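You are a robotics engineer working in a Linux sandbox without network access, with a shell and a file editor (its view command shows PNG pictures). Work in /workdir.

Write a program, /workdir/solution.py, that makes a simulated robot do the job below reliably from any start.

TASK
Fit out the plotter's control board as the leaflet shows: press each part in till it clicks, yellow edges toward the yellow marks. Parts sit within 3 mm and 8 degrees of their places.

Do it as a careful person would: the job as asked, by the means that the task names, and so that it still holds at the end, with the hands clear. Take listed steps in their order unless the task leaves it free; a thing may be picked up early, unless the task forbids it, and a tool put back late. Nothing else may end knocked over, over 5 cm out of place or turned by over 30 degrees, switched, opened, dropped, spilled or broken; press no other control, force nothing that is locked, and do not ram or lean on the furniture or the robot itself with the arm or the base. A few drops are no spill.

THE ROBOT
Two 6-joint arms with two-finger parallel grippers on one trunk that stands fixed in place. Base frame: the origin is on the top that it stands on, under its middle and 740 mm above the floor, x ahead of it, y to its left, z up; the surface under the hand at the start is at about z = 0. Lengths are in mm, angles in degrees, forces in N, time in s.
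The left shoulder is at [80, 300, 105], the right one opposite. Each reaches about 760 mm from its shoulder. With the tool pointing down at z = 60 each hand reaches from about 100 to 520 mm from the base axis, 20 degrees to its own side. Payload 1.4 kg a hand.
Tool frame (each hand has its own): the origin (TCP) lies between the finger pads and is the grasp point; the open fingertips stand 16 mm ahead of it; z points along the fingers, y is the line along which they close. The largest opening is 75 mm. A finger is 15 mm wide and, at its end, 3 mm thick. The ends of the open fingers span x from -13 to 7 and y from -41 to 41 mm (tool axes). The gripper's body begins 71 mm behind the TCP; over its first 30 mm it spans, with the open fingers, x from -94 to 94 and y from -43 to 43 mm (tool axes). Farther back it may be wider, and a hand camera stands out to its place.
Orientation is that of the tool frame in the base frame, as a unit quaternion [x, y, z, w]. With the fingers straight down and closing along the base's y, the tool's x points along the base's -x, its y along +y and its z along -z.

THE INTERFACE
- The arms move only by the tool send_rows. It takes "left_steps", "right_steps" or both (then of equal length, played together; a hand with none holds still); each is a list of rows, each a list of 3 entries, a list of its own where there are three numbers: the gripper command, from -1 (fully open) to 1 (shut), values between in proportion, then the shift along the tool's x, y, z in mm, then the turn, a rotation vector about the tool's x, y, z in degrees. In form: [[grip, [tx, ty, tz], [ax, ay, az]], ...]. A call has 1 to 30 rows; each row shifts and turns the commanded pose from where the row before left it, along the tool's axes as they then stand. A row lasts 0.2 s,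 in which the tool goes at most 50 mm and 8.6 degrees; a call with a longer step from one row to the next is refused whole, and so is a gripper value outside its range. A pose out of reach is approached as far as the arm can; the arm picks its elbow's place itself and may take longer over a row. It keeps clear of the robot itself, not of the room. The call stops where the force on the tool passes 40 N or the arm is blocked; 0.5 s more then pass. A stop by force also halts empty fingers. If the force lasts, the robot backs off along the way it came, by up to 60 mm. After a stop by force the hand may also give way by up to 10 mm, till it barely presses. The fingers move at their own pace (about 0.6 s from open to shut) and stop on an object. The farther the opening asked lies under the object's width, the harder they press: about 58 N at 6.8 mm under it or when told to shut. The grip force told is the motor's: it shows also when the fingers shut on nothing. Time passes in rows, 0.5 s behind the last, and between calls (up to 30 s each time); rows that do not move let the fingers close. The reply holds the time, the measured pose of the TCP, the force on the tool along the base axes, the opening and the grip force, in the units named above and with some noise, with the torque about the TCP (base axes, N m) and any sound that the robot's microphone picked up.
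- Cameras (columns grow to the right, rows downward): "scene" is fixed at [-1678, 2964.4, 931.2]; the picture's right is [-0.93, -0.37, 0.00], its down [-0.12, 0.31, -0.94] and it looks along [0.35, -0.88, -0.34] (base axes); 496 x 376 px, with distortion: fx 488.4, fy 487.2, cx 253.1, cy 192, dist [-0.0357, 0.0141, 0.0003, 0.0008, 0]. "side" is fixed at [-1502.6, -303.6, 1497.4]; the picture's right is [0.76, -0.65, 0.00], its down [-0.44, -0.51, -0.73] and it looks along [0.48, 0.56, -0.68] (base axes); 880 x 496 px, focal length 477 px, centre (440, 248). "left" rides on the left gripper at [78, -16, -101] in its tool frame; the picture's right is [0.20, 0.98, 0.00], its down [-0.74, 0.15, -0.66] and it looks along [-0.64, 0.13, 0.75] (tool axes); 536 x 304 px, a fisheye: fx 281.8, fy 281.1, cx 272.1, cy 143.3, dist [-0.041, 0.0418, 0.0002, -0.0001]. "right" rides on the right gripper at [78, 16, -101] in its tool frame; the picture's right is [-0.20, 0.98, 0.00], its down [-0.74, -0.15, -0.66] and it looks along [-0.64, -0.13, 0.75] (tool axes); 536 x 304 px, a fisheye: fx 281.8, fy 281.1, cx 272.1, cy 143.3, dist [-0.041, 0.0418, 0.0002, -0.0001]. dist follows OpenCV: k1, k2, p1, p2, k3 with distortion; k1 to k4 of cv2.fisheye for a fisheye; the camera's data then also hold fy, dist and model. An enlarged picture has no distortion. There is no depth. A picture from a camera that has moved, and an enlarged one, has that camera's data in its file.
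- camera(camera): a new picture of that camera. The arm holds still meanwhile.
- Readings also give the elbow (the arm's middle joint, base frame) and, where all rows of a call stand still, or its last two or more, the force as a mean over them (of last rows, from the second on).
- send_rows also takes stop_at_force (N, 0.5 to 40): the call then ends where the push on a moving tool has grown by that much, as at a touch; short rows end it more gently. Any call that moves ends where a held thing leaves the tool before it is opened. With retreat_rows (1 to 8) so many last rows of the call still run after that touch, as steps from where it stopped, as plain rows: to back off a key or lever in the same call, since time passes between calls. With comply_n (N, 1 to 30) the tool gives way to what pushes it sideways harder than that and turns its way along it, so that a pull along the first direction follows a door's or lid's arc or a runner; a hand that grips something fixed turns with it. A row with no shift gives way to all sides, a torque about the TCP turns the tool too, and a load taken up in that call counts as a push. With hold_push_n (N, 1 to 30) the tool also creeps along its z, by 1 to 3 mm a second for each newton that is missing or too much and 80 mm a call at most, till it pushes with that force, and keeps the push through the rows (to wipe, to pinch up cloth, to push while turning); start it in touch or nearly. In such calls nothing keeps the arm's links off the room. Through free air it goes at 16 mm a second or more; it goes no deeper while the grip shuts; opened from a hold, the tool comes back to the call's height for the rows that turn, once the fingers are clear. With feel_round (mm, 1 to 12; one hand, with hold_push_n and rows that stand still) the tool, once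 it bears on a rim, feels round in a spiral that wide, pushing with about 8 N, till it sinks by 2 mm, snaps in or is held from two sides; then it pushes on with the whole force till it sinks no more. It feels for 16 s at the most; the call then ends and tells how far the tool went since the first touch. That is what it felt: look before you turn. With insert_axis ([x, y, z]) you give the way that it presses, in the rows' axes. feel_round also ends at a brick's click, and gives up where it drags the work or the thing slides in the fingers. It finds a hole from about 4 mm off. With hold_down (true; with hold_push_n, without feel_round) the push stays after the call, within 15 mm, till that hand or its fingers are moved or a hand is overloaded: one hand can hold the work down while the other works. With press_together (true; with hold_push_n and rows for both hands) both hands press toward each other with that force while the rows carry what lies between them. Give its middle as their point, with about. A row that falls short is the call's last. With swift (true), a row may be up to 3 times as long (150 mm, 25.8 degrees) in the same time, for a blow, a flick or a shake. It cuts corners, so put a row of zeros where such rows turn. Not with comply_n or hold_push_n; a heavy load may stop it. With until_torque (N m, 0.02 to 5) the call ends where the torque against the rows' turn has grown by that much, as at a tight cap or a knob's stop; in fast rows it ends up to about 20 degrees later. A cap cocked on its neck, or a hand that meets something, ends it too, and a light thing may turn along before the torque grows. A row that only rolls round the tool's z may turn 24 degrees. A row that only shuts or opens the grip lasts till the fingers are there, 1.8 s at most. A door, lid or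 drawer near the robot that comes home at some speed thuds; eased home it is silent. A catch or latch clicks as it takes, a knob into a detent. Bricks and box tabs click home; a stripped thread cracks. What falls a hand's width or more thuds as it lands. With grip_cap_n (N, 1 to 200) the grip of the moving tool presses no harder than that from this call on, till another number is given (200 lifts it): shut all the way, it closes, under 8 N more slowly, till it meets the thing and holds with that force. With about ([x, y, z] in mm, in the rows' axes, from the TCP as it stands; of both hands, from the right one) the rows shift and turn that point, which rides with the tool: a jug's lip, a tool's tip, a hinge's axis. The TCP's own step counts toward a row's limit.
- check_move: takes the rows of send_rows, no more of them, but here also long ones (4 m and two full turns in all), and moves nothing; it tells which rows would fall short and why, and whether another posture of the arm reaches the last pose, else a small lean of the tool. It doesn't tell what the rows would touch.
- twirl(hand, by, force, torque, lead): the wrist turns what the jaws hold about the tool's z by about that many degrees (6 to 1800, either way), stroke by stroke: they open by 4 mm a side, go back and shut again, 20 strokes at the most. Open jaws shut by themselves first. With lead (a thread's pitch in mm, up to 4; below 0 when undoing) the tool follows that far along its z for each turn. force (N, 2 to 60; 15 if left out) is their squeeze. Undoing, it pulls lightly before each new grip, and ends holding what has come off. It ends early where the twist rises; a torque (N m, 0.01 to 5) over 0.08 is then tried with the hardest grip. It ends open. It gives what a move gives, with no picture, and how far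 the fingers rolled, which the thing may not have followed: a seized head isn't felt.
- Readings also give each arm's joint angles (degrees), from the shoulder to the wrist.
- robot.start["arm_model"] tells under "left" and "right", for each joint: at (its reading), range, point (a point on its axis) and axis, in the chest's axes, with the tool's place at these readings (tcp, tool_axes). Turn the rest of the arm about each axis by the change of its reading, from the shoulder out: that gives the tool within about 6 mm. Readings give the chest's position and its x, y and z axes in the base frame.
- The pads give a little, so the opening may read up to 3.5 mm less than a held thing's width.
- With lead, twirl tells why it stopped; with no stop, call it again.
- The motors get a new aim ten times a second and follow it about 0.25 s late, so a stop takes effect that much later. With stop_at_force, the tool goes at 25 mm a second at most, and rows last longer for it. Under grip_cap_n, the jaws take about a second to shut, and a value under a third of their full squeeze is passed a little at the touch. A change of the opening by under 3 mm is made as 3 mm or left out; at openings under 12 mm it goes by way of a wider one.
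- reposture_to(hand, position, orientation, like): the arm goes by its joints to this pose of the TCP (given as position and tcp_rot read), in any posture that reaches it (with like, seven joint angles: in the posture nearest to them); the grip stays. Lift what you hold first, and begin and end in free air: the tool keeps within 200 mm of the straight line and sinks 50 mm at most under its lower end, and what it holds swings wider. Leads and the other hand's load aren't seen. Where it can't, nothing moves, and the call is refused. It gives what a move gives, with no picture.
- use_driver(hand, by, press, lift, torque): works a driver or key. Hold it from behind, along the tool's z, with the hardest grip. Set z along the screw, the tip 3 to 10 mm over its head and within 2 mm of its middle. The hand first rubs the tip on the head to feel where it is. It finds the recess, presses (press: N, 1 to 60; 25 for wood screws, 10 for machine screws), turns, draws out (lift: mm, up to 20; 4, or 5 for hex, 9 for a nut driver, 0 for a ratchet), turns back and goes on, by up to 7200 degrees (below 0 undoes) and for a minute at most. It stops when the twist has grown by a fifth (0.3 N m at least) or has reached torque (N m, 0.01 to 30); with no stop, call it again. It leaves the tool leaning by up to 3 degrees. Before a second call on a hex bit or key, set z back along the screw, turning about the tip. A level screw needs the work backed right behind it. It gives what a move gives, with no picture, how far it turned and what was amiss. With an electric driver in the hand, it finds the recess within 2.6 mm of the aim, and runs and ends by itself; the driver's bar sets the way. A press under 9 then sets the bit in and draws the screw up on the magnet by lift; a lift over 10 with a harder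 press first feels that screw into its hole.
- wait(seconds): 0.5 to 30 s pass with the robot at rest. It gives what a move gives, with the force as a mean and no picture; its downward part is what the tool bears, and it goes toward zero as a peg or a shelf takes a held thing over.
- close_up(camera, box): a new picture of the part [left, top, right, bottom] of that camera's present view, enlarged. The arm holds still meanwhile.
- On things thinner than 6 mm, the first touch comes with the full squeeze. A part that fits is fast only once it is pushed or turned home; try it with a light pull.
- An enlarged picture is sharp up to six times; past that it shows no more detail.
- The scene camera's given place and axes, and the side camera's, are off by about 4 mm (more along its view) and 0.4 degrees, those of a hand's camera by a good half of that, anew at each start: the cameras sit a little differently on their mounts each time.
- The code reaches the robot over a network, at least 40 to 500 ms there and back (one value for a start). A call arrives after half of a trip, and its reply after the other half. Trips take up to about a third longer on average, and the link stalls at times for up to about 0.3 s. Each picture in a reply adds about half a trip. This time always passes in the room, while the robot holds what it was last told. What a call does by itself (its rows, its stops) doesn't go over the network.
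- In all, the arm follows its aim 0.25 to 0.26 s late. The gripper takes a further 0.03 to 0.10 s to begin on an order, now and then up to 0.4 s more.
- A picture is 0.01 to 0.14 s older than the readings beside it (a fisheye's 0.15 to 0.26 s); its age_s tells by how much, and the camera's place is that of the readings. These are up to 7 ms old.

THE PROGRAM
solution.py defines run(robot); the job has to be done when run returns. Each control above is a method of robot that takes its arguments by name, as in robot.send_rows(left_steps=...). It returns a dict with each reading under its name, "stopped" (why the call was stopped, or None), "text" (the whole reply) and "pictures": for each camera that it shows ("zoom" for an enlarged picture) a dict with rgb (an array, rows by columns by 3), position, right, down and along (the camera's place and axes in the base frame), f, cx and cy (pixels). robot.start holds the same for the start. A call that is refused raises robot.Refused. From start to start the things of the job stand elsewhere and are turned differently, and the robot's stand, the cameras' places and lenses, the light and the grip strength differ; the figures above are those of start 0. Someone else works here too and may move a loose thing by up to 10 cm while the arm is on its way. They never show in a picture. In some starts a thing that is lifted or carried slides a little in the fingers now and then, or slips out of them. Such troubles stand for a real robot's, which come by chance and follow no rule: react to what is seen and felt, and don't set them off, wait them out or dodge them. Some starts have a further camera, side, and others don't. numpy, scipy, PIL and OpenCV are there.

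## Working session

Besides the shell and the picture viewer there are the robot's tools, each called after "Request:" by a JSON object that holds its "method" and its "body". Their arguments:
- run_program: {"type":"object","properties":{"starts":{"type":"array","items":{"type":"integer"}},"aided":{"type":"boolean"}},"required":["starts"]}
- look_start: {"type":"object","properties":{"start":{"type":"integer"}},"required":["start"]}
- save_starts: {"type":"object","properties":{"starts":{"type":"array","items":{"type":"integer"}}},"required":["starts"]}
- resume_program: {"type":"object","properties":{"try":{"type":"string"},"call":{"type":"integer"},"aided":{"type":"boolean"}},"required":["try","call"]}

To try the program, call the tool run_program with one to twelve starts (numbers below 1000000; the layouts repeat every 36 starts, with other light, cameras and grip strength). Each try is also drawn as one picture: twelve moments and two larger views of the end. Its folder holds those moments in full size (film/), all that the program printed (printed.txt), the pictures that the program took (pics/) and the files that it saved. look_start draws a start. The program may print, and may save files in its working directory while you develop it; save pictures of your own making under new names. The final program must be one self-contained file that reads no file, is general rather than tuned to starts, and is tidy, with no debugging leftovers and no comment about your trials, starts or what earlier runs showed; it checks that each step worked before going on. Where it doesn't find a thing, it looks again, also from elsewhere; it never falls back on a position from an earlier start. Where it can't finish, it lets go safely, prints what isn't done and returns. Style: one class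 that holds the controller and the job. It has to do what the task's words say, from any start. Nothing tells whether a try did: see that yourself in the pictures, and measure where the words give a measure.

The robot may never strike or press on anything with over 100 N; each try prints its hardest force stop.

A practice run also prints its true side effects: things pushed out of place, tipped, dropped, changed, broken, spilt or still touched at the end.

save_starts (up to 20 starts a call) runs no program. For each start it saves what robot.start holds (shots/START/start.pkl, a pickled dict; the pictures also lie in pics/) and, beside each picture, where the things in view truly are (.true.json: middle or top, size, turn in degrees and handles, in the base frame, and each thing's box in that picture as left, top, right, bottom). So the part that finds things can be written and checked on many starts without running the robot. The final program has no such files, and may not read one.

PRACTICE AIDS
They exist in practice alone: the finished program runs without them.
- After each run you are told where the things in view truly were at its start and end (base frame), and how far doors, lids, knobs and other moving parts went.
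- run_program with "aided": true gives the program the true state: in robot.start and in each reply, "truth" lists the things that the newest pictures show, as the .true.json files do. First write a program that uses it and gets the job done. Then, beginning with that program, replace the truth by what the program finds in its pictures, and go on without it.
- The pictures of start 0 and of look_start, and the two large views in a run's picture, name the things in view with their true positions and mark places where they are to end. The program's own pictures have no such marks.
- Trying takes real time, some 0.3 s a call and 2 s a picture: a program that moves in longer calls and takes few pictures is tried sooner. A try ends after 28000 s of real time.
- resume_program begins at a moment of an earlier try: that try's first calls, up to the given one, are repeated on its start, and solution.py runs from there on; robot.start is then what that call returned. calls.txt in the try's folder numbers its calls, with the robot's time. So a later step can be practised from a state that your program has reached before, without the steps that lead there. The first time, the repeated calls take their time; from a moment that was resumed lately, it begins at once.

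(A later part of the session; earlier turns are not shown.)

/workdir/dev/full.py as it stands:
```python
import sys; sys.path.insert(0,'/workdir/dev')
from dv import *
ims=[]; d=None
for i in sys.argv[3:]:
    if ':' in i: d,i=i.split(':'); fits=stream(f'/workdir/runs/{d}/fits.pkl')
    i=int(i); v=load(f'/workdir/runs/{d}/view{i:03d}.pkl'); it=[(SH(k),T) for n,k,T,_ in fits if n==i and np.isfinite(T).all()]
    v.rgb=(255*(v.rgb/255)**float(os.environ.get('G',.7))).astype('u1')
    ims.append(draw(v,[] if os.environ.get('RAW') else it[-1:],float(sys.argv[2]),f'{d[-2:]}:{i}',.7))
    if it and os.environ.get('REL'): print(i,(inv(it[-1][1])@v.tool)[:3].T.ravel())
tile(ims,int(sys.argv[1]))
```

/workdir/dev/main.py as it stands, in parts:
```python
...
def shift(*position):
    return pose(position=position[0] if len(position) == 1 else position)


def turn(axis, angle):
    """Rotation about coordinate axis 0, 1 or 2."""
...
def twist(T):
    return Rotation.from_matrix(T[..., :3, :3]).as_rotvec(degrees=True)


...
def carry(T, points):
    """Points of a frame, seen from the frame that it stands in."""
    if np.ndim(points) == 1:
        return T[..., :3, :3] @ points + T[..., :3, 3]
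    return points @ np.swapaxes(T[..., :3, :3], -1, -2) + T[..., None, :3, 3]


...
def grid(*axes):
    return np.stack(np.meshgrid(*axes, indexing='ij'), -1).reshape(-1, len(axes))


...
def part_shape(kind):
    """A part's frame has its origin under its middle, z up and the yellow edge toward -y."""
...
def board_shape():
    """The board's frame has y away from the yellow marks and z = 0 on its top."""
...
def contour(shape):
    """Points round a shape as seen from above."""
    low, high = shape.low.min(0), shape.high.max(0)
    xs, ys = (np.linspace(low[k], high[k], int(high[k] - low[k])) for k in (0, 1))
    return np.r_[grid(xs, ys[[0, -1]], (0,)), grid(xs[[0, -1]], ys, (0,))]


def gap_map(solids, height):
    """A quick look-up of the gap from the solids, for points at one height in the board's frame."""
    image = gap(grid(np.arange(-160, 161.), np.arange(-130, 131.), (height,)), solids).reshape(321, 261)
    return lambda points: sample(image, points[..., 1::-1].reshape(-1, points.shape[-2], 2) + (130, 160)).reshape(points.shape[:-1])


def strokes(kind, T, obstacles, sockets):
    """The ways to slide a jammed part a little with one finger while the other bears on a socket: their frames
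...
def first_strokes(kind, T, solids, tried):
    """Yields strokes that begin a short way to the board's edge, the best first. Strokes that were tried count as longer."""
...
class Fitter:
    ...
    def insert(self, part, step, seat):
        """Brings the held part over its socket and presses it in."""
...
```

View /tmp/a.png

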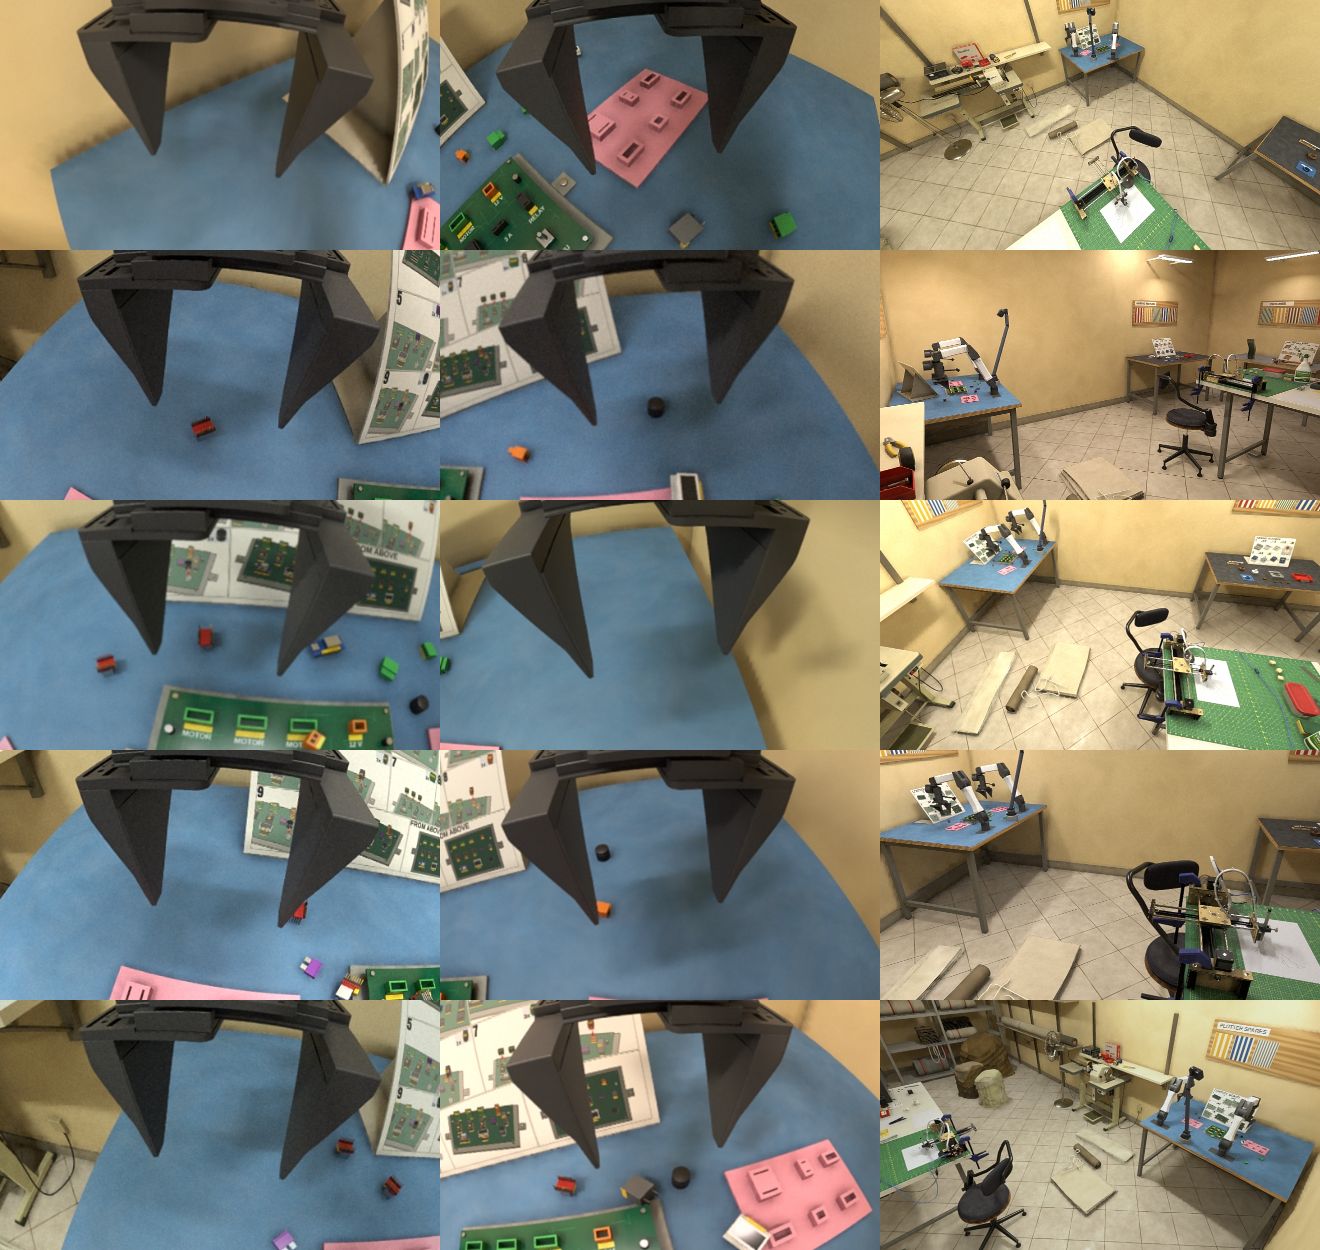

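```bash
cd /workdir; grep -E "  jam |stroke |SETBACK|GAVE" runs/044_start25/log.txt | cut -c1-175 | head -90
```

```text
[233 c107 v47]   jam motor plug [ 59.4 -39.2] -2 out 39.3 fit 0.77 col 0.73 yel 104 sh 0.96 n313 d[-1  1  0] tilt 0 yaw -92.0
[233 c107 v47]     stroke [-0. -1.] brace -42.3 back -6.8 ('left', np.float64(18.0))
[420 c131 v49]   jam motor plug [ 59.  -44.3] 0 out 33.9 fit 0.82 col 0.67 yel 76 sh 0.95 n225 d[0 1 0] tilt 0 yaw -90.0
[420 c131 v49]     stroke [-0. -1.] brace -48.0 back -6.5 ('left', np.float64(24.0))
[879 c166 v51]   jam motor plug [ 59.1 -49.7] 1 out 28.7 fit 0.82 col 0.72 yel 78 sh 0.95 n225 d[0 1 0] tilt 0 yaw -89.0
[879 c166 v51]     stroke [-0. -1.] brace -53.1 back -6.6 ('right', np.float64(29.0))
[1072 c195 v53]   jam motor plug [ 59.1 -55.3] 1 out 23.0 fit 0.83 col 0.70 yel 83 sh 0.94 n219 d[-1  1  0] tilt 0 yaw -89.0
[1072 c195 v53]     stroke [-0. -1.] brace -58.1 back -6.6 ('right', np.float64(34.0))
[1258 c223 v55]   jam motor plug [ 59.1 -61.1] 1 out 17.3 fit 0.83 col 0.70 yel 84 sh 0.94 n219 d[-1  1  0] tilt 0 yaw -89.0
[1258 c223 v55]     stroke [-0. -1.] brace -64.1 back -6.6 ('right', np.float64(40.0))
[1442 c250 v57]   jam motor plug [ 59.1 -66.6] 1 out 11.6 fit 0.84 col 0.67 yel 83 sh 0.93 n216 d[0 1 0] tilt 0 yaw -90.0
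[1442 c250 v57]     stroke [-0. -1.] brace -70.1 back -6.6 ('right', np.float64(46.0))
[1602 c281 v61]   jam motor plug [ 59.1 -68.4] 0 out 9.8 fit 0.83 col 0.59 yel 62 sh 0.88 n216 d[0 1 0] tilt 0 yaw -90.0
[1602 c281 v61]     stroke [ 0.1 -1. ] brace -71.4 back -6.9 ('right', np.float64(47.0))
[1728 c307 v63]   jam motor plug [ 58.2 -71.9] 5 out 7.1 fit 0.84 col 0.60 yel 77 sh 0.81 n172 d[0 1 0] tilt 2 yaw -85.0
[1728 c307 v63]     stroke [-0. -1.] brace -75.6 back -7.1 ('right', np.float64(53.5))
[1846 c341 v70]   jam controller [-64.1  24. ] -30 out 67.0 fit 0.74 col -0.11 yel 51 sh 0.72 n350 d[0 1 0] tilt 0 yaw -120.0
[1846 c341 v70]     stroke [0.1 1. ] brace -53.8 back -15.3 ('left', np.float64(23.5))
[2196 c375 v72]   jam controller [-64.3  28.3] -26 out 61.8 fit 0.81 col 0.78 yel 99 sh 0.94 n340 d[0 2 1] tilt 0 yaw -116.0
[2196 c375 v72]     stroke [-0.3 -1. ] brace 37.7 back -10.8 ('left', np.float64(56.0))
[2598 c411 v74]   jam controller [-65.3  25.1] -23 out 64.4 fit 0.76 col 0.68 yel 83 sh 0.98 n402 d[0 1 0] tilt 0 yaw -114.0
[2598 c411 v74]     stroke [-0.1  1. ] brace -57.0 back -18.5 ('left', np.float64(21.0))
[2906 c442 v76]   jam controller [-64.7  28.5] -20 out 60.0 fit 0.82 col 0.74 yel 95 sh 0.92 n360 d[-1  1  1] tilt 0 yaw -109.0
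[2906 c442 v76]     stroke [-0.9 -0.5] brace 29.9 back -14.6 ('left', np.float64(49.5))
[3208 c469 v77]   SETBACK Setback('the controller does not yield') ['ease']
[3208 c470 v78]   jam controller [-65.2  27.5] -20 out 61.1 fit 0.79 col 0.66 yel 90 sh 0.98 n397 d[0 2 0] tilt 0 yaw -109.0
[3208 c470 v78]     stroke [-0.3  1. ] brace -60.3 back -19.8 ('left', np.float64(25.5))
[3581 c504 v80]   jam controller [-65.4  31.1] -15 out 56.3 fit 0.82 col 0.66 yel 91 sh 0.90 n367 d[-1  2  0] tilt 0 yaw -105.0
[3581 c504 v80]     stroke [-1.  -0.3] brace -65.1 back -23.6 ('left', np.float64(26.5))
[3921 c536 v82]   jam controller [-69.8  30. ] -16 out 57.8 fit 0.79 col 0.49 yel 85 sh 1.00 n419 d[-1  1  0] tilt 0 yaw -106.0
[3921 c536 v82]     stroke [-1.   0.3] brace -71.7 back -22.2 ('left', np.float64(34.5))
[4255 c563 v84]   jam controller [-75.  31.] -15 out 56.2 fit 0.76 col 0.56 yel 83 sh 0.90 n369 d[-1  1  0] tilt 0 yaw -104.0
[4255 c563 v84]     stroke [-0.6  0.8] brace 31.2 back -23.3 ('left', np.float64(64.5))
[4809 c603 v86]   jam controller [-75.6  35.1] -7 out 50.1 fit 0.72 col 0.61 yel 95 sh 0.97 n332 d[-1  2  0] tilt 0 yaw -97.0
[4809 c603 v86]   SETBACK Setback('the controller is jammed in the board') ['ease', 'next_stroke']
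[4809 c604 v87]   jam controller [-75.6  35.1] -7 out 50.1 fit 0.72 col 0.67 yel 102 sh 0.97 n332 d[-1  2  0] tilt 0 yaw -97.0
[4809 c604 v87]   SETBACK Setback('the controller is jammed in the board') ['ease', 'next_stroke']
[4809 c605 v88]   jam controller [-75.5  35.1] -7 out 50.1 fit 0.72 col 0.66 yel 100 sh 0.97 n333 d[-1  2  0] tilt 0 yaw -97.0
[4809 c605 v88]   SETBACK Setback('the controller is jammed in the board') ['ease', 'next_stroke']
[4809 c606 v89]   jam controller [-75.6  35.1] -7 out 50.1 fit 0.72 col 0.57 yel 91 sh 0.97 n332 d[-1  2  0] tilt 0 yaw -97.0
[4809 c606 v89]   SETBACK Setback('the controller is jammed in the board') ['ease', 'next_stroke']
[4809 c607 v90]   jam controller [-75.5  35.1] -7 out 50.1 fit 0.72 col 0.60 yel 96 sh 0.97 n334 d[-1  2  0] tilt 0 yaw -97.0
[4809 c607 v90]   SETBACK Setback('the controller is jammed in the board') ['ease', 'next_stroke']
[4809 c608 v91]   jam controller [-75.6  35.1] -7 out 50.1 fit 0.73 col 0.59 yel 93 sh 0.97 n334 d[-1  2  0] tilt 0 yaw -97.0
[4809 c608 v91]   SETBACK Setback('the controller is jammed in the board') ['ease', 'next_stroke']
[4809 c609 v92]   jam controller [-75.6  35.1] -7 out 50.1 fit 0.72 col 0.59 yel 94 sh 0.97 n334 d[-1  2  0] tilt 0 yaw -97.0
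[4809 c609 v92]   SETBACK Setback('the controller is jammed in the board') ['ease', 'next_stroke']
[4809 c610 v93]   jam controller [-75.6  35.1] -7 out 50.1 fit 0.73 col 0.68 yel 101 sh 0.97 n332 d[-1  2  0] tilt 0 yaw -97.0
[4809 c610 v93]   SETBACK Setback('the controller is jammed in the board') ['ease', 'next_stroke']
[4809 c611 v94]   jam controller [-75.6  35.1] -7 out 50.1 fit 0.72 col 0.61 yel 94 sh 0.97 n334 d[-1  2  0] tilt 0 yaw -97.0
[4809 c611 v94]   SETBACK Setback('the controller is jammed in the board') ['ease', 'next_stroke']
[4809 c612 v95]   jam controller [-75.5  35.2] -7 out 49.9 fit 0.73 col 0.66 yel 100 sh 0.97 n337 d[0 2 0] tilt 0 yaw -97.0
[4809 c612 v95]   SETBACK Setback('the controller is jammed in the board') ['ease', 'next_stroke']
[4809 c613 v96]   jam controller [-75.5  35.2] -7 out 50.0 fit 0.73 col 0.67 yel 101 sh 0.97 n335 d[0 2 0] tilt 0 yaw -97.0
[4809 c613 v96]   SETBACK Setback('the controller is jammed in the board') ['ease', 'next_stroke']
[4809 c614 v97]   jam controller [-75.6  35.1] -7 out 50.1 fit 0.72 col 0.61 yel 97 sh 0.97 n332 d[-1  2  0] tilt 0 yaw -97.0
[4809 c614 v97]   SETBACK Setback('the controller is jammed in the board') ['ease', 'next_stroke']
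[4809 c615 v98]   jam controller [-75.5  35.1] -7 out 50.0 fit 0.72 col 0.63 yel 98 sh 0.97 n334 d[-1  2  0] tilt 0 yaw -97.0
[4809 c615 v98]   SETBACK Setback('the controller is jammed in the board') ['ease', 'next_stroke']
[4809 c616 v99]   jam controller [-75.5  35.1] -7 out 50.1 fit 0.73 col 0.64 yel 100 sh 0.97 n334 d[-1  2  0] tilt 0 yaw -97.0
[4809 c616 v99]   SETBACK Setback('the controller is jammed in the board') ['ease', 'next_stroke']
[4809 c617 v100]   jam controller [-75.5  35.1] -7 out 50.0 fit 0.72 col 0.60 yel 97 sh 0.97 n334 d[-1  2  0] tilt 0 yaw -97.0
[4809 c617 v100]   SETBACK Setback('the controller is jammed in the board') ['ease', 'next_stroke']
[4809 c617 v100] GAVE UP 0
[5344 c998 v170]   jam controller [-75.6  35. ] -7 out 50.1 fit 0.80 col 0.48 yel 13 sh 0.71 n276 d[-1  2  0] tilt 0 yaw -97.0
[5344 c998 v170]   SETBACK Setback('the controller is jammed in the board') ['ease', 'next_stroke']
[5344 c999 v171]   jam controller [-75.5  35. ] -7 out 50.1 fit 0.81 col 0.53 yel 14 sh 0.70 n271 d[-1  2  0] tilt 0 yaw -97.0
[5344 c999 v171]   SETBACK Setback('the controller is jammed in the board') ['ease', 'next_stroke']
[5344 c1000 v172]   jam controller [-75.5  35. ] -7 out 50.1 fit 0.80 col 0.51 yel 13 sh 0.70 n272 d[-1  2  0] tilt 0 yaw -97.0
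[5344 c1000 v172]   SETBACK Setback('the controller is jammed in the board') ['ease', 'next_stroke']
[5344 c1001 v173]   jam controller [-75.6  35. ] -7 out 50.1 fit 0.81 col 0.52 yel 14 sh 0.70 n271 d[-1  2  0] tilt 0 yaw -97.0
[5344 c1001 v173]   SETBACK Setback('the controller is jammed in the board') ['ease', 'next_stroke']
[5344 c1002 v174]   jam controller [-75.6  35. ] -7 out 50.1 fit 0.81 col 0.53 yel 14 sh 0.70 n272 d[-1  2  0] tilt 0 yaw -97.0
[5344 c1002 v174]   SETBACK Setback('the controller is jammed in the board') ['ease', 'next_stroke']
[5344 c1003 v175]   jam controller [-75.5  35. ] -7 out 50.1 fit 0.81 col 0.54 yel 16 sh 0.70 n274 d[-1  2  0] tilt 0 yaw -97.0
[5344 c1003 v175]   SETBACK Setback('the controller is jammed in the board') ['ease', 'next_stroke']
[5344 c1004 v176]   jam controller [-75.6  35. ] -7 out 50.1 fit 0.81 col 0.52 yel 14 sh 0.70 n274 d[-1  2  0] tilt 0 yaw -97.0
[5344 c1004 v176]   SETBACK Setback('the controller is jammed in the board') ['ease', 'next_stroke']
[5344 c1005 v177]   jam controller [-75.5  35. ] -7 out 50.1 fit 0.80 col 0.48 yel 13 sh 0.71 n272 d[-1  2  0] tilt 0 yaw -97.0
[5344 c1005 v177]   SETBACK Setback('the controller is jammed in the board') ['ease', 'next_stroke']
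[5344 c1006 v178]   jam controller [-75.5  35. ] -7 out 50.1 fit 0.81 col 0.51 yel 13 sh 0.70 n272 d[-1  2  0] tilt 0 yaw -97.0
[5344 c1006 v178]   SETBACK Setback('the controller is jammed in the board') ['ease', 'next_stroke']
[5344 c1007 v179]   jam controller [-75.6  35. ] -7 out 50.1 fit 0.81 col 0.50 yel 13 sh 0.71 n273 d[-1  2  0] tilt 0 yaw -97.0
[5344 c1007 v179]   SETBACK Setback('the controller is jammed in the board') ['ease', 'next_stroke']
[5344 c1008 v180]   jam controller [-75.5  35. ] -7 out 50.1 fit 0.80 col 0.48 yel 13 sh 0.71 n275 d[-1  2  0] tilt 0 yaw -97.0
[5344 c1008 v180]   SETBACK Setback('the controller is jammed in the board') ['ease', 'next_stroke']
[5344 c1009 v181]   jam controller [-75.5  35. ] -7 out 50.1 fit 0.81 col 0.49 yel 13 sh 0.71 n275 d[-1  2  0] tilt 0 yaw -97.0
[5344 c1009 v181]   SETBACK Setback('the controller is jammed in the board') ['ease', 'next_stroke']
[5344 c1010 v182]   jam controller [-75.5  35. ] -7 out 50.1 fit 0.81 col 0.54 yel 14 sh 0.70 n274 d[-1  2  0] tilt 0 yaw -97.0
[5344 c1010 v182]   SETBACK Setback('the controller is jammed in the board') ['ease', 'next_stroke']
```

```bash
cd /workdir; RAW=1 python3 dev/full.py 3 .8 044_start25:70 78 86; cp /tmp/a.png /tmp/b.png; python3 - <<'E'
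import sys; sys.path.insert(0,'/workdir/dev')
from tp import *
sh=board_shape()
im=np.full((760,1100,3),255,'u1'); P=lambda p:(int(550+4*p[0]),int(380-4*p[1]))
for lo,hi,m in zip(sh.low,sh.high,sh.material):
    if hi[2]>0 or m==M.pcb: cv2.rectangle(im,P(lo),P(hi),(0,0,0) if hi[2]>1 or m==M.pcb else (0,200,220),1)
for (x,y,a),c in (((-64.1,24,-30),(255,0,0)),((-75.6,35.1,-7),(0,0,255))):
    T=shift(x,y,0)@turn(2,a); ps=part_shape('controller')
    for lo,hi in zip(ps.low,ps.high): cv2.polylines(im,[np.array([P(p) for p in carry(T,grid((lo[0],hi[0]),(lo[1],hi[1]),(0,))[[0,1,3,2]])])],True,c,1)
cv2.imwrite('/tmp/a.png',np.vstack([im,cv2.resize(cv2.imread('/tmp/b.png'),(1100,367))]))
E
```

```text
(no output)
```

View /tmp/a.png

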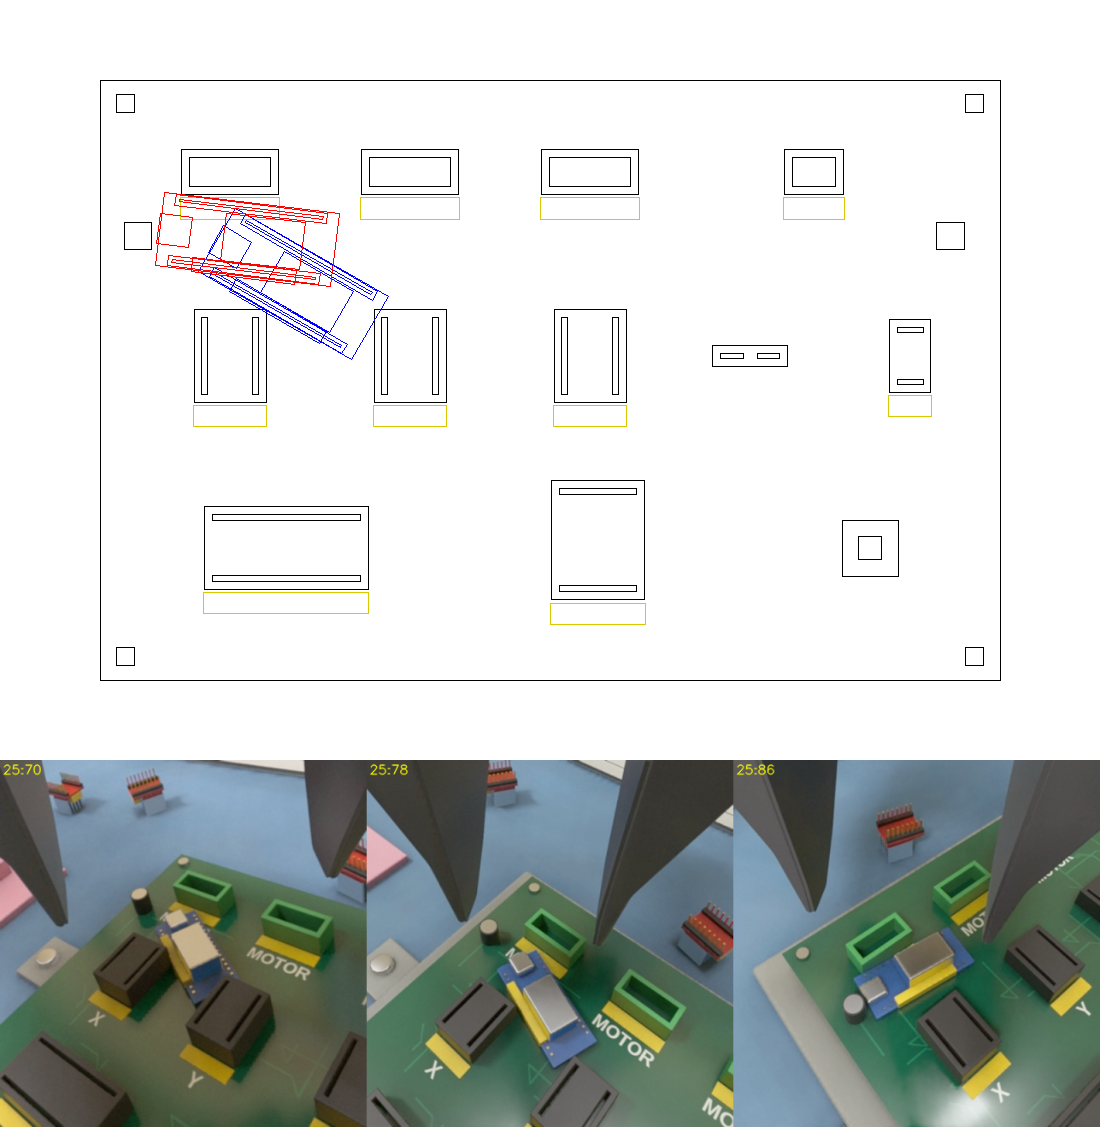

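```bash
cd /workdir; cat > /tmp/j1.py <<'E'
import sys; sys.path.insert(0,'/workdir/dev')
from tp import *
import main
def maps(solids):
    board=board_shape(); tall=(board.high[:,2]>7)&(board.low[:,2]==0)&(board.axis<0)
    return gap_map(solids,2.4),gap_map([*map(cuboid,board.low[tall],board.high[tall])],3)
solids=board_shape().solids
ob,so=maps(solids)
def PT(x,y,a): return shift(x,y,0)@turn(2,a)
def st(T): return '(%.1f %.1f %.0f)'%(*T[:2,3],twist(T)[2])
if __name__=='__main__':
  for P in ((-75.6,35.1,-7),(-75,31,-15),(-64.1,24,-30)):
    T=PT(*P); rim=contour(part_shape('controller'))
    L,b,k,r,ps=strokes('controller',T,ob,so); print(P,len(L),'space now %.1f'%ob(carry(T,rim)).min())
    if len(L):
      sp=ob(carry(ps,rim)).min(1)
      for i in np.argsort(r+np.maximum(2-sp,0)**2.5)[:8]: print('   ',L[i,:2,1],'brace %.0f back %.0f risk %.1f'%(b[i],k[i],r[i]),st(ps[i]),'space %.1f'%sp[i])
    t=time.time(); s=next(first_strokes('controller',T,solids,np.zeros((0,4,4))),None); print(s and st(s.end),time.time()-t)
E
python3 /tmp/j1.py; cat /tmp/st.py
```

```text
(-75.6, 35.1, -7) 19 space now 0.2
    [-0.6  0.8] brace 27 back -22 risk 4.1 (-78.6 39.1 0) space -1.8
    [-0.7  0.7] brace 26 back -23 risk 3.1 (-79.1 38.6 -2) space -2.1
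    [-0.6  0.8] brace 27 back -21 risk 3.0 (-78.6 39.1 -2) space -2.1
    [-0.5  0.9] brace 28 back -21 risk 2.9 (-78.1 39.4 1) space -2.2
    [-0.9  0.5] brace -38 back -24 risk 0.0 (-79.9 37.6 -7) space -2.4
    [-0.9  0.4] brace -79 back -24 risk 0.0 (-80.2 37.0 -9) space -2.4
    [-1.   0.3] brace -79 back -23 risk 0.0 (-80.4 36.4 -10) space -2.4
    [-0.8  0.6] brace -36 back -24 risk 0.7 (-79.6 38.1 -5) space -2.4
None 0.13970041275024414
(-75, 31, -15) 27 space now 1.3
    [-0.4  0.9] brace -67 back -21 risk 3.0 (-76.9 35.6 -7) space -0.3
    [-0.5  0.9] brace 31 back -22 risk 4.2 (-77.5 35.3 -8) space -0.7
    [-0.6  0.8] brace 31 back -23 risk 3.0 (-78.0 35.0 -10) space -1.3
    [-0.6  0.8] brace 31 back -23 risk 1.9 (-78.0 35.0 -10) space -1.4
    [-0.9 -0.5] brace -33 back -21 risk 3.1 (-79.3 28.5 -19) space -1.5
    [-0.9 -0.5] brace -32 back -16 risk 4.2 (-79.3 28.5 -16) space -1.5
    [-0.7  0.7] brace 30 back -24 risk 0.6 (-78.5 34.5 -13) space -1.8
    [-0.8 -0.6] brace -32 back -18 risk 1.9 (-79.0 28.0 -19) space -1.7
(-77.5 35.3 -8) 0.5815606117248535
(-64.1, 24, -30) 37 space now -0.7
    [0. 1.] brace -56 back -18 risk 1.7 (-64.1 29.0 -22) space 0.3
    [-0.1  1. ] brace -56 back -21 risk 3.0 (-64.8 29.0 -22) space 0.4
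    [0.1 1. ] brace -55 back -15 risk 3.7 (-63.4 29.0 -23) space 0.3
    [-0.4  0.9] brace 40 back -23 risk 2.4 (-66.0 28.6 -25) space -0.2
    [-0.3  1. ] brace -57 back -22 risk 7.3 (-65.4 28.8 -23) space 0.4
    [-0.3  1. ] brace -55 back -21 risk 3.1 (-65.4 28.8 -26) space -0.4
    [-0.1  1. ] brace -55 back -18 risk 1.9 (-64.8 29.0 -26) space -0.6
    [-0.5  0.9] brace 43 back -24 risk 1.7 (-66.6 28.3 -29) space -0.8
(-63.4 29.0 -23) 2.282557249069214
import sys,re,glob; sys.path.insert(0,'/workdir/dev')
from main import *
np.set_printoptions(suppress=True,precision=1,linewidth=200)
rows=[]
for d in sorted(glob.glob('/workdir/runs/041_start*')):
    cur=None
    for l in open(d+'/log.txt'):
        if not l.startswith('['): continue
        head,t=l.split('] ',1); t=t.strip(); tm=int(head[1:].split()[0])
        if t.startswith('jam '):
            m=re.match(r'jam (.*?) \[(.*?)\] (\S+) out (\S+)',t); xy=np.array(m[2].split(),float)
            new=Record(d=d[-2:],c=head.split()[1],kind=m[1],xy=xy,yaw=float(m[3]),out=float(m[4]),waits=[],stroke=None,t=tm,next=None,stop='')
            if cur: cur.next=new
            cur=new; rows.append(cur)
        elif t.startswith('stroke') and 'None' not in t:
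            m=re.match(r"stroke \[(.*?)\] brace (\S+) back (\S+) \('(\w+)', (?:np.float64\()?([\d.]+)",t); cur.stroke=(np.array(m[1].split(),float),float(m[2]),float(m[3]),m[4],float(m[5]))
        elif t.startswith('wait') and cur and cur.stroke and not cur.stop.endswith('.'):
            w=eval(t[5:]); cur.waits.append((tm,*w[0 if cur.stroke[3]=='left' else 1]))
        elif t.startswith('>> stopped') and cur: cur.stop+='S'
        elif t.startswith('STEP') and cur and cur.waits: cur.stop+='.'
for r in rows:
    if not r.waits: continue
    u,brace,back,hand,w=r.stroke; a=np.degrees(np.arctan2(u[1],u[0])); ob=(a-r.yaw+45)%90-45; ob2=(a+45)%90-45
    n=r.next; prog=(n.xy-r.xy)@unit(u) if n and n.kind==r.kind and norm(n.xy-r.xy)<15 else np.nan
    print(r.d,r.c,r.kind[:4],r.xy.round().astype(int),'out%.0f'%r.out,'a%.0f'%a,'op%.0f'%ob,'br%.0f'%(brace-back),'w%.0f'%w,'|','%.0f>%.0f'%(r.waits[0][1],r.waits[-1][1]),'z%.0f>%.0f'%(r.waits[0][2],r.waits[-1][2]),'n%d'%len(r.waits),'P%.1f'%prog,r.stop.strip('.'))
```

```bash
cd /workdir; for s in 24 27 26; do echo == $s; grep -E "  jam |stroke |SETBACK|GAVE" runs/044_start$s/log.txt | sed -E 's/ fit .*//; s/np.float64//; s/ c[0-9]+ v[0-9]+//' | awk '/stroke/{printf " %s", $0; next}{printf "\n%s", $0}' | sed -E 's/ \[[0-9]+\] +stroke//; s/  +/ /g' | cut -c1-130; echo; done
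```

```text
== 24

[220] jam motor plug [89.8 52.1] 125 out 30.9 [0.9 0.4] brace -78.9 back -7.4 ('right', (56.5))
[348] jam motor plug [93.9 54.2] 120 out 26.2 [1. 0.1] brace -70.7 back -10.2 ('right', (45.5))
[502] jam motor plug [98.4 54.6] 112 out 20.7 [ 1. -0.] brace -24.7 back -10.2 ('right', (0.0))
[661] jam motor plug [102.5 54.3] 103 out 15.3 [ 1. -0.1] brace -28.1 back -9.6 ('right', (1.0))
[819] jam motor plug [106.9 54. ] 94 out 9.4 [ 1. -0.] brace -33.5 back -7.0 ('right', (9.0))
[853] SETBACK Setback('the motor plug does not yield') ['ease']
[856] jam motor plug [107.6 53.9] 93 out 8.7 [ 1. -0.3] brace -31.5 back -8.0 ('right', (6.0))
[889] SETBACK Setback('the motor plug does not yield') ['ease']
[893] jam motor plug [107.6 54. ] 94 out 8.7 [1. 0.1] brace -33.2 back -6.7 ('right', (9.0))
[927] SETBACK Setback('the motor plug does not yield') ['ease']
[931] jam motor plug [107.6 53.7] 93 out 8.6 [ 1. -0.] brace -34.2 back -6.7 ('right', (10.0))
[960] SETBACK Setback('the motor plug does not yield') ['ease']
[965] jam motor plug [107.5 53.9] 94 out 8.8 [0.9 0.4] brace -31.5 back -8.0 ('right', (3.5))
[1071] jam motor plug [108.9 53.8] 101 out 8.5 [ 1. -0.1] brace -34.8 back -9.3 ('right', (8.0))
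[1107] SETBACK Setback('the motor plug does not yield') ['ease']
[1111] jam motor plug [108.9 53.5] 101 out 8.6 [ 1. -0.] brace -34.9 back -8.4 ('right', (9.0))
[1182] jam motor plug [108.8 53.5] 101 out 8.7 [1. 0.1] brace -34.4 back -6.9 ('right', (10.0))
[1263] jam motor plug [108.6 53.6] 101 out 8.9 [ 1. -0.] brace -34.8 back -7.3 ('right', (10.0))
[1405] jam motor plug [109.5 53.1] 104 out 8.5 [ 1. -0.] brace -35.5 back -9.0 ('right', (9.0))
[1476] jam motor plug [109.5 53. ] 104 out 8.4 [ 1. -0.3] brace -33.5 back -9.0 ('right', (7.0))
[1510] SETBACK Setback('the motor plug does not yield') ['ease']
[1514] jam motor plug [109.6 52.7] 104 out 8.4 [ 1. -0.1] brace -35.6 back -10.1 ('right', (5.5))
[1544] SETBACK Setback('the motor plug does not yield') ['ease']
[1548] jam motor plug [109.6 52.9] 104 out 8.4 [1. 0.3] brace -34.0 back -6.5 ('right', (7.5))
[1615] jam motor plug [109. 52.5] 104 out 9.0 [ 1. -0.] brace -35.0 back -7.5 ('right', (10.0))
[1805] SETBACK Setback('the motor plug does not yield') ['ease']
[1807] jam motor plug [109.1 52.5] 104 out 8.9 [-1. 0.1] brace 51.1 back -10.4 ('right', (71.5))
[1959] jam motor plug [104.6 54.3] 95 out 11.8 [0.7 0.7] brace -65.0 back -11.5 ('right', (36.0))
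[2088] jam motor plug [107.8 55.9] 95 out 8.8 [0.7 0.7] brace -69.2 back -10.7 ('right', (41.0))
[2107] SETBACK Setback('the fingers do not get down beside the part') ['ease']
[2111] jam motor plug [107.9 56. ] 95 out 8.7 [0.9 0.4] brace -32.1 back -7.6 ('right', (4.5))
[2219] jam motor plug [108.3 55.8] 101 out 9.2 [1. 0.1] brace -34.7 back -7.2 ('right', (7.5))
[2304] jam motor plug [108.9 55.5] 101 out 8.6 [0.7 0.7] brace -68.3 back -9.8 ('right', (43.5))
[2332] SETBACK Setback('the fingers do not get down beside the part') ['ease']
[2336] jam motor plug [108.5 55.5] 101 out 9.0 [1. 0.1] brace -34.2 back -6.7 ('right', (12.5))
[2356] SETBACK Setback('the fingers do not get down beside the part') ['ease']
[2359] jam motor plug [108.3 55.6] 101 out 9.2 [-1. 0.] brace 50.1 back -8.4 ('right', (68.5))
[2548] jam motor plug [103.2 56. ] 92 out 12.7 [0.6 0.8] brace -64.2 back -12.7 ('right', (34.0))
[2735] jam motor plug [105.7 56.5] 95 out 10.9 [0.9 0.4] brace -29.1 back -7.6 ('right', (1.5))
[2836] jam motor plug [108.3 56. ] 99 out 8.9 [1. 0.1] brace -34.4 back -6.9 ('right', (10.0))
[2919] jam motor plug [107.8 55.8] 100 out 9.5 [1. 0.3] brace -33.7 back -7.2 ('right', (6.5))
[3003] jam motor plug [108.5 56.2] 101 out 9.1 [0.7 0.7] brace -69.3 back -9.8 ('right', (44.5))
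[3087] jam motor plug [108.5 55.5] 102 out 9.1 [1. 0.1] brace -34.2 back -6.7 ('right', (10.0))
[3166] jam motor plug [108.2 55.8] 103 out 9.6 [-1. 0.1] brace 49.2 back -10.3 ('right', (69.5))
[3326] jam motor plug [104. 56.3] 92 out 11.9 [0.9 0.4] brace -27.6 back -8.1 ('right', (0.0))
[3454] jam motor plug [105.7 56.1] 97 out 11.1 [-1. -0.1] brace 47.5 back -7.0 ('right', (64.5))
[3639] jam motor plug [101.8 54.7] 99 out 15.4 [-1. 0.1] brace 42.8 back -9.7 ('right', (62.5))
[3829] jam motor plug [97.9 56.2] 92 out 18.1 [0.6 0.8] brace -62.2 back -12.7 ('right', (34.5))
[4019] jam motor plug [98.7 59.8] 96 out 18.1 [1. 0.1] brace -76.0 back -6.5 ('right', (54.5))
[4203] SETBACK Setback('the motor plug does not yield') ['ease']
[4203] jam motor plug [100.5 59.8] 98 out 16.5 [0.9 0.5] brace -25.7 back -8.2 ('right', (0.0))
[4388] jam motor plug [102.5 60.5] 112 out 16.6 [1. 0.1] brace -79.5 back -9.0 ('right', (53.0))
[4638] jam motor plug [102.9 59.4] 109 out 15.8 [ 1. -0.] brace -28.9 back -9.4 ('right', (2.0))
[4866] jam motor plug [102.8 58. ] 108 out 15.7 [1. 0.3] brace -29.2 back -6.7 ('right', (5.0))
[5569] SETBACK Setback('the part is not where it was') ['ease', 'sight_jam']
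[5574] jam motor plug [106.7 59.3] 133 out 14.9 [0.7 0.7] brace -69.3 back -6.8 ('right', (47.5))
[5857] SETBACK Setback('the motor plug does not yield') ['ease']
[5858] jam motor plug [106.5 59.8] 136 out 15.3 [0.9 0.4] brace -31.9 back -10.4 ('right', (1.5))
[6319] jam motor plug [112. 56.7] 135 out 9.7 [0.8 0.6] brace -71.4 back -6.9 ('right', (49.5))
[6477] jam motor plug [114.7 58.9] 130 out 6.6 [1. 0.3] brace -40.1 back -10.6 ('right', (9.5))
[7014] SETBACK Setback('the part is not where it was') ['fetch', 'take', 'track']
[7310] SETBACK Setback('the fingers did not shut on the part') ['deliver', 'pass_on', 'hand_over', 'clasp']

== 27

[217] jam stepper [-55.8 31.7] -36 out 54.7 [0.3 1. ] brace 29.2 back -12.3 ('left', (46.5))
[528] jam stepper [-55.2 36.1] -32 out 50.2 [-0.9 0.5] brace 41.5 back -8.0 ('right', (57.0))
[876] jam stepper [-59.5 38.7] -30 out 47.6 [0.1 1. ] brace -69.9 back -12.4 ('left', (42.5))
[1194] jam stepper [-59.3 43.4] -29 out 42.9 [0.1 1. ] brace -74.9 back -12.4 ('left', (45.0))
[1532] jam stepper [-58.7 47.8] -26 out 38.4 [0.3 1. ] brace -79.0 back -11.5 ('left', (50.0))
[1839] jam stepper [-57.9 51.8] -20 out 34.1 [0.1 1. ] brace -83.1 back -11.6 ('left', (56.5))
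[2207] jam stepper [-57.3 55.5] -17 out 30.3 [0.4 0.9] brace -41.1 back -10.6 ('left', (10.5))
[2512] jam stepper [-55.7 60.1] -20 out 25.8 [0.5 0.9] brace -45.3 back -10.8 ('left', (19.5))
[2757] jam stepper [-54.8 62.3] -21 out 23.7 [0.4 0.9] brace -47.8 back -10.3 ('left', (22.5))
[2911] SETBACK Setback('the stepper does not yield') ['ease']
[2913] jam stepper [-55. 62.1] -22 out 23.9 [0.4 0.9] brace -47.8 back -10.3 ('left', (22.5))
[3064] SETBACK Setback('the stepper does not yield') ['ease']
[3065] jam stepper [-55. 62.2] -22 out 23.8 [0.5 0.9] brace -47.2 back -10.7 ('left', (21.5))
[3082] SETBACK Setback('the fingers do not get down beside the part') ['ease']
[3086] jam stepper [-54.8 62.1] -22 out 23.9 [0.4 0.9] brace -47.8 back -10.3 ('left', (22.5))
[3239] SETBACK Setback('the stepper does not yield') ['ease']
[3241] jam stepper [-54.8 62.3] -21 out 23.7 [-0.4 -0.9] brace 22.2 back -10.3 ('left', (42.5))
[3520] jam stepper [-57. 58.] -18 out 27.8 [0.4 0.9] brace -42.9 back -10.4 ('left', (15.0))
[3799] jam stepper [-55.9 61.3] -20 out 24.6 [0.4 0.9] brace -45.9 back -10.4 ('left', (18.0))
[4481] jam stepper [-54.2 65.9] -21 out 20.1 [-1. 0.3] brace -53.2 back -8.7 ('right', (29.5))
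[4765] jam stepper [-58.5 67.1] -14 out 18.5 [-0.4 0.9] brace -52.3 back -12.8 ('right', (24.5))
[4954] jam stepper [-59.1 68.7] -14 out 16.8 [0.3 1. ] brace -52.8 back -10.3 ('left', (27.5))
[4978] SETBACK Setback('the fingers do not get down beside the part') ['ease']
[4980] jam stepper [-59.5 68.7] -14 out 16.8 [-0.9 0.4] brace -57.7 back -8.2 ('right', (34.5))
[5264] jam stepper [-63.3 70.3] -16 out 15.4 [-0.4 0.9] brace -56.3 back -12.8 ('right', (28.5))
[5571] jam stepper [-65.2 74.7] -14 out 10.9 [-0.3 1. ] brace -61.2 back -12.7 ('left', (33.5))
[5887] jam stepper [-67.7 78.7] -7 out 6.3 [0.1 1. ] brace -60.7 back -10.2 ('left', (35.5))
[6050] jam stepper [-69.3 81.8] -7 out 3.2 [-0.4 0.9] brace -70.2 back -12.7 ('left', (40.0))
[6250] SETBACK Setback('the fingers did not shut on the part') ['fetch', 'take', 'clasp']
[7259] SETBACK Setback('the fuse does not go in') ['deliver', 'insert']
[7347] SETBACK Setback('the fingers did not shut on the part') ['deliver', 'pass_on', 'hand_over', 'clasp']

== 26

[212] jam stepper [ 35.2 -26.8] -107 out 57.3 [ 0.1 -1. ] brace -74.8 back -11.3 ('left', (46.0))
[524] jam stepper [ 36. -30.9] -100 out 52.2 [ 0.3 -1. ] brace -78.8 back -11.3 ('left', (50.0))
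[801] jam stepper [ 36.7 -34.9] -94 out 47.4 [-0.1 -1. ] brace -38.7 back -8.2 ('left', (13.0))
[1107] jam stepper [ 36.2 -39. ] -96 out 43.7 [-0. -1.] brace -42.6 back -8.1 ('left', (19.5))
[1412] jam stepper [ 35.8 -43.6] -93 out 38.6 [-0. -1.] brace -46.4 back -7.9 ('left', (23.5))
[1750] jam stepper [ 35.5 -48.4] -93 out 33.6 [ 0.4 -0.9] brace -46.4 back -9.9 ('left', (21.5))
[2058] jam stepper [ 36.8 -53.3] -90 out 28.4 [-0.1 -1. ] brace -56.6 back -8.1 ('left', (31.0))
[2335] jam stepper [ 36.6 -56.7] -94 out 25.7 [-0.1 -1. ] brace -60.6 back -8.1 ('left', (35.0))
[2640] jam stepper [ 36.3 -61.3] -96 out 21.4 [-0.1 -1. ] brace -64.3 back -7.8 ('left', (39.0))
[2969] jam stepper [ 35.8 -66. ] -97 out 16.7 [-0.1 -1. ] brace -69.2 back -7.7 ('left', (44.0))
[3211] jam stepper [ 34.2 -71.7] -97 out 11.0 [ 0.3 -1. ] brace -67.4 back -10.9 ('right', (41.5))
[3238] SETBACK Setback('the fingers do not get down beside the part') ['ease']
[3240] jam stepper [ 36.2 -71.8] -97 out 10.9 [-0.1 -1. ] brace -75.2 back -7.7 ('right', (52.5))
[3394] jam stepper [ 35.7 -77.9] -97 out 4.9 [ 0.3 -1. ] brace -74.5 back -11.0 ('right', (46.0))
[3474] jam stepper [ 36.4 -80.2] -93 out 2.0 [ 0.3 -1. ] brace -76.7 back -9.2 ('right', (52.5))
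[3972] SETBACK Setback('the fingers did not shut on the part') ['deliver', 'pass_on', 'hand_over', 'clasp']
[4005] SETBACK Setback('the fingers did not shut on the part') ['deliver', 'pass_on', 'hand_over', 'clasp']
[4574] SETBACK Setback('the fingers did not shut on the part') ['deliver', 'pass_on', 'hand_over', 'clasp']
```

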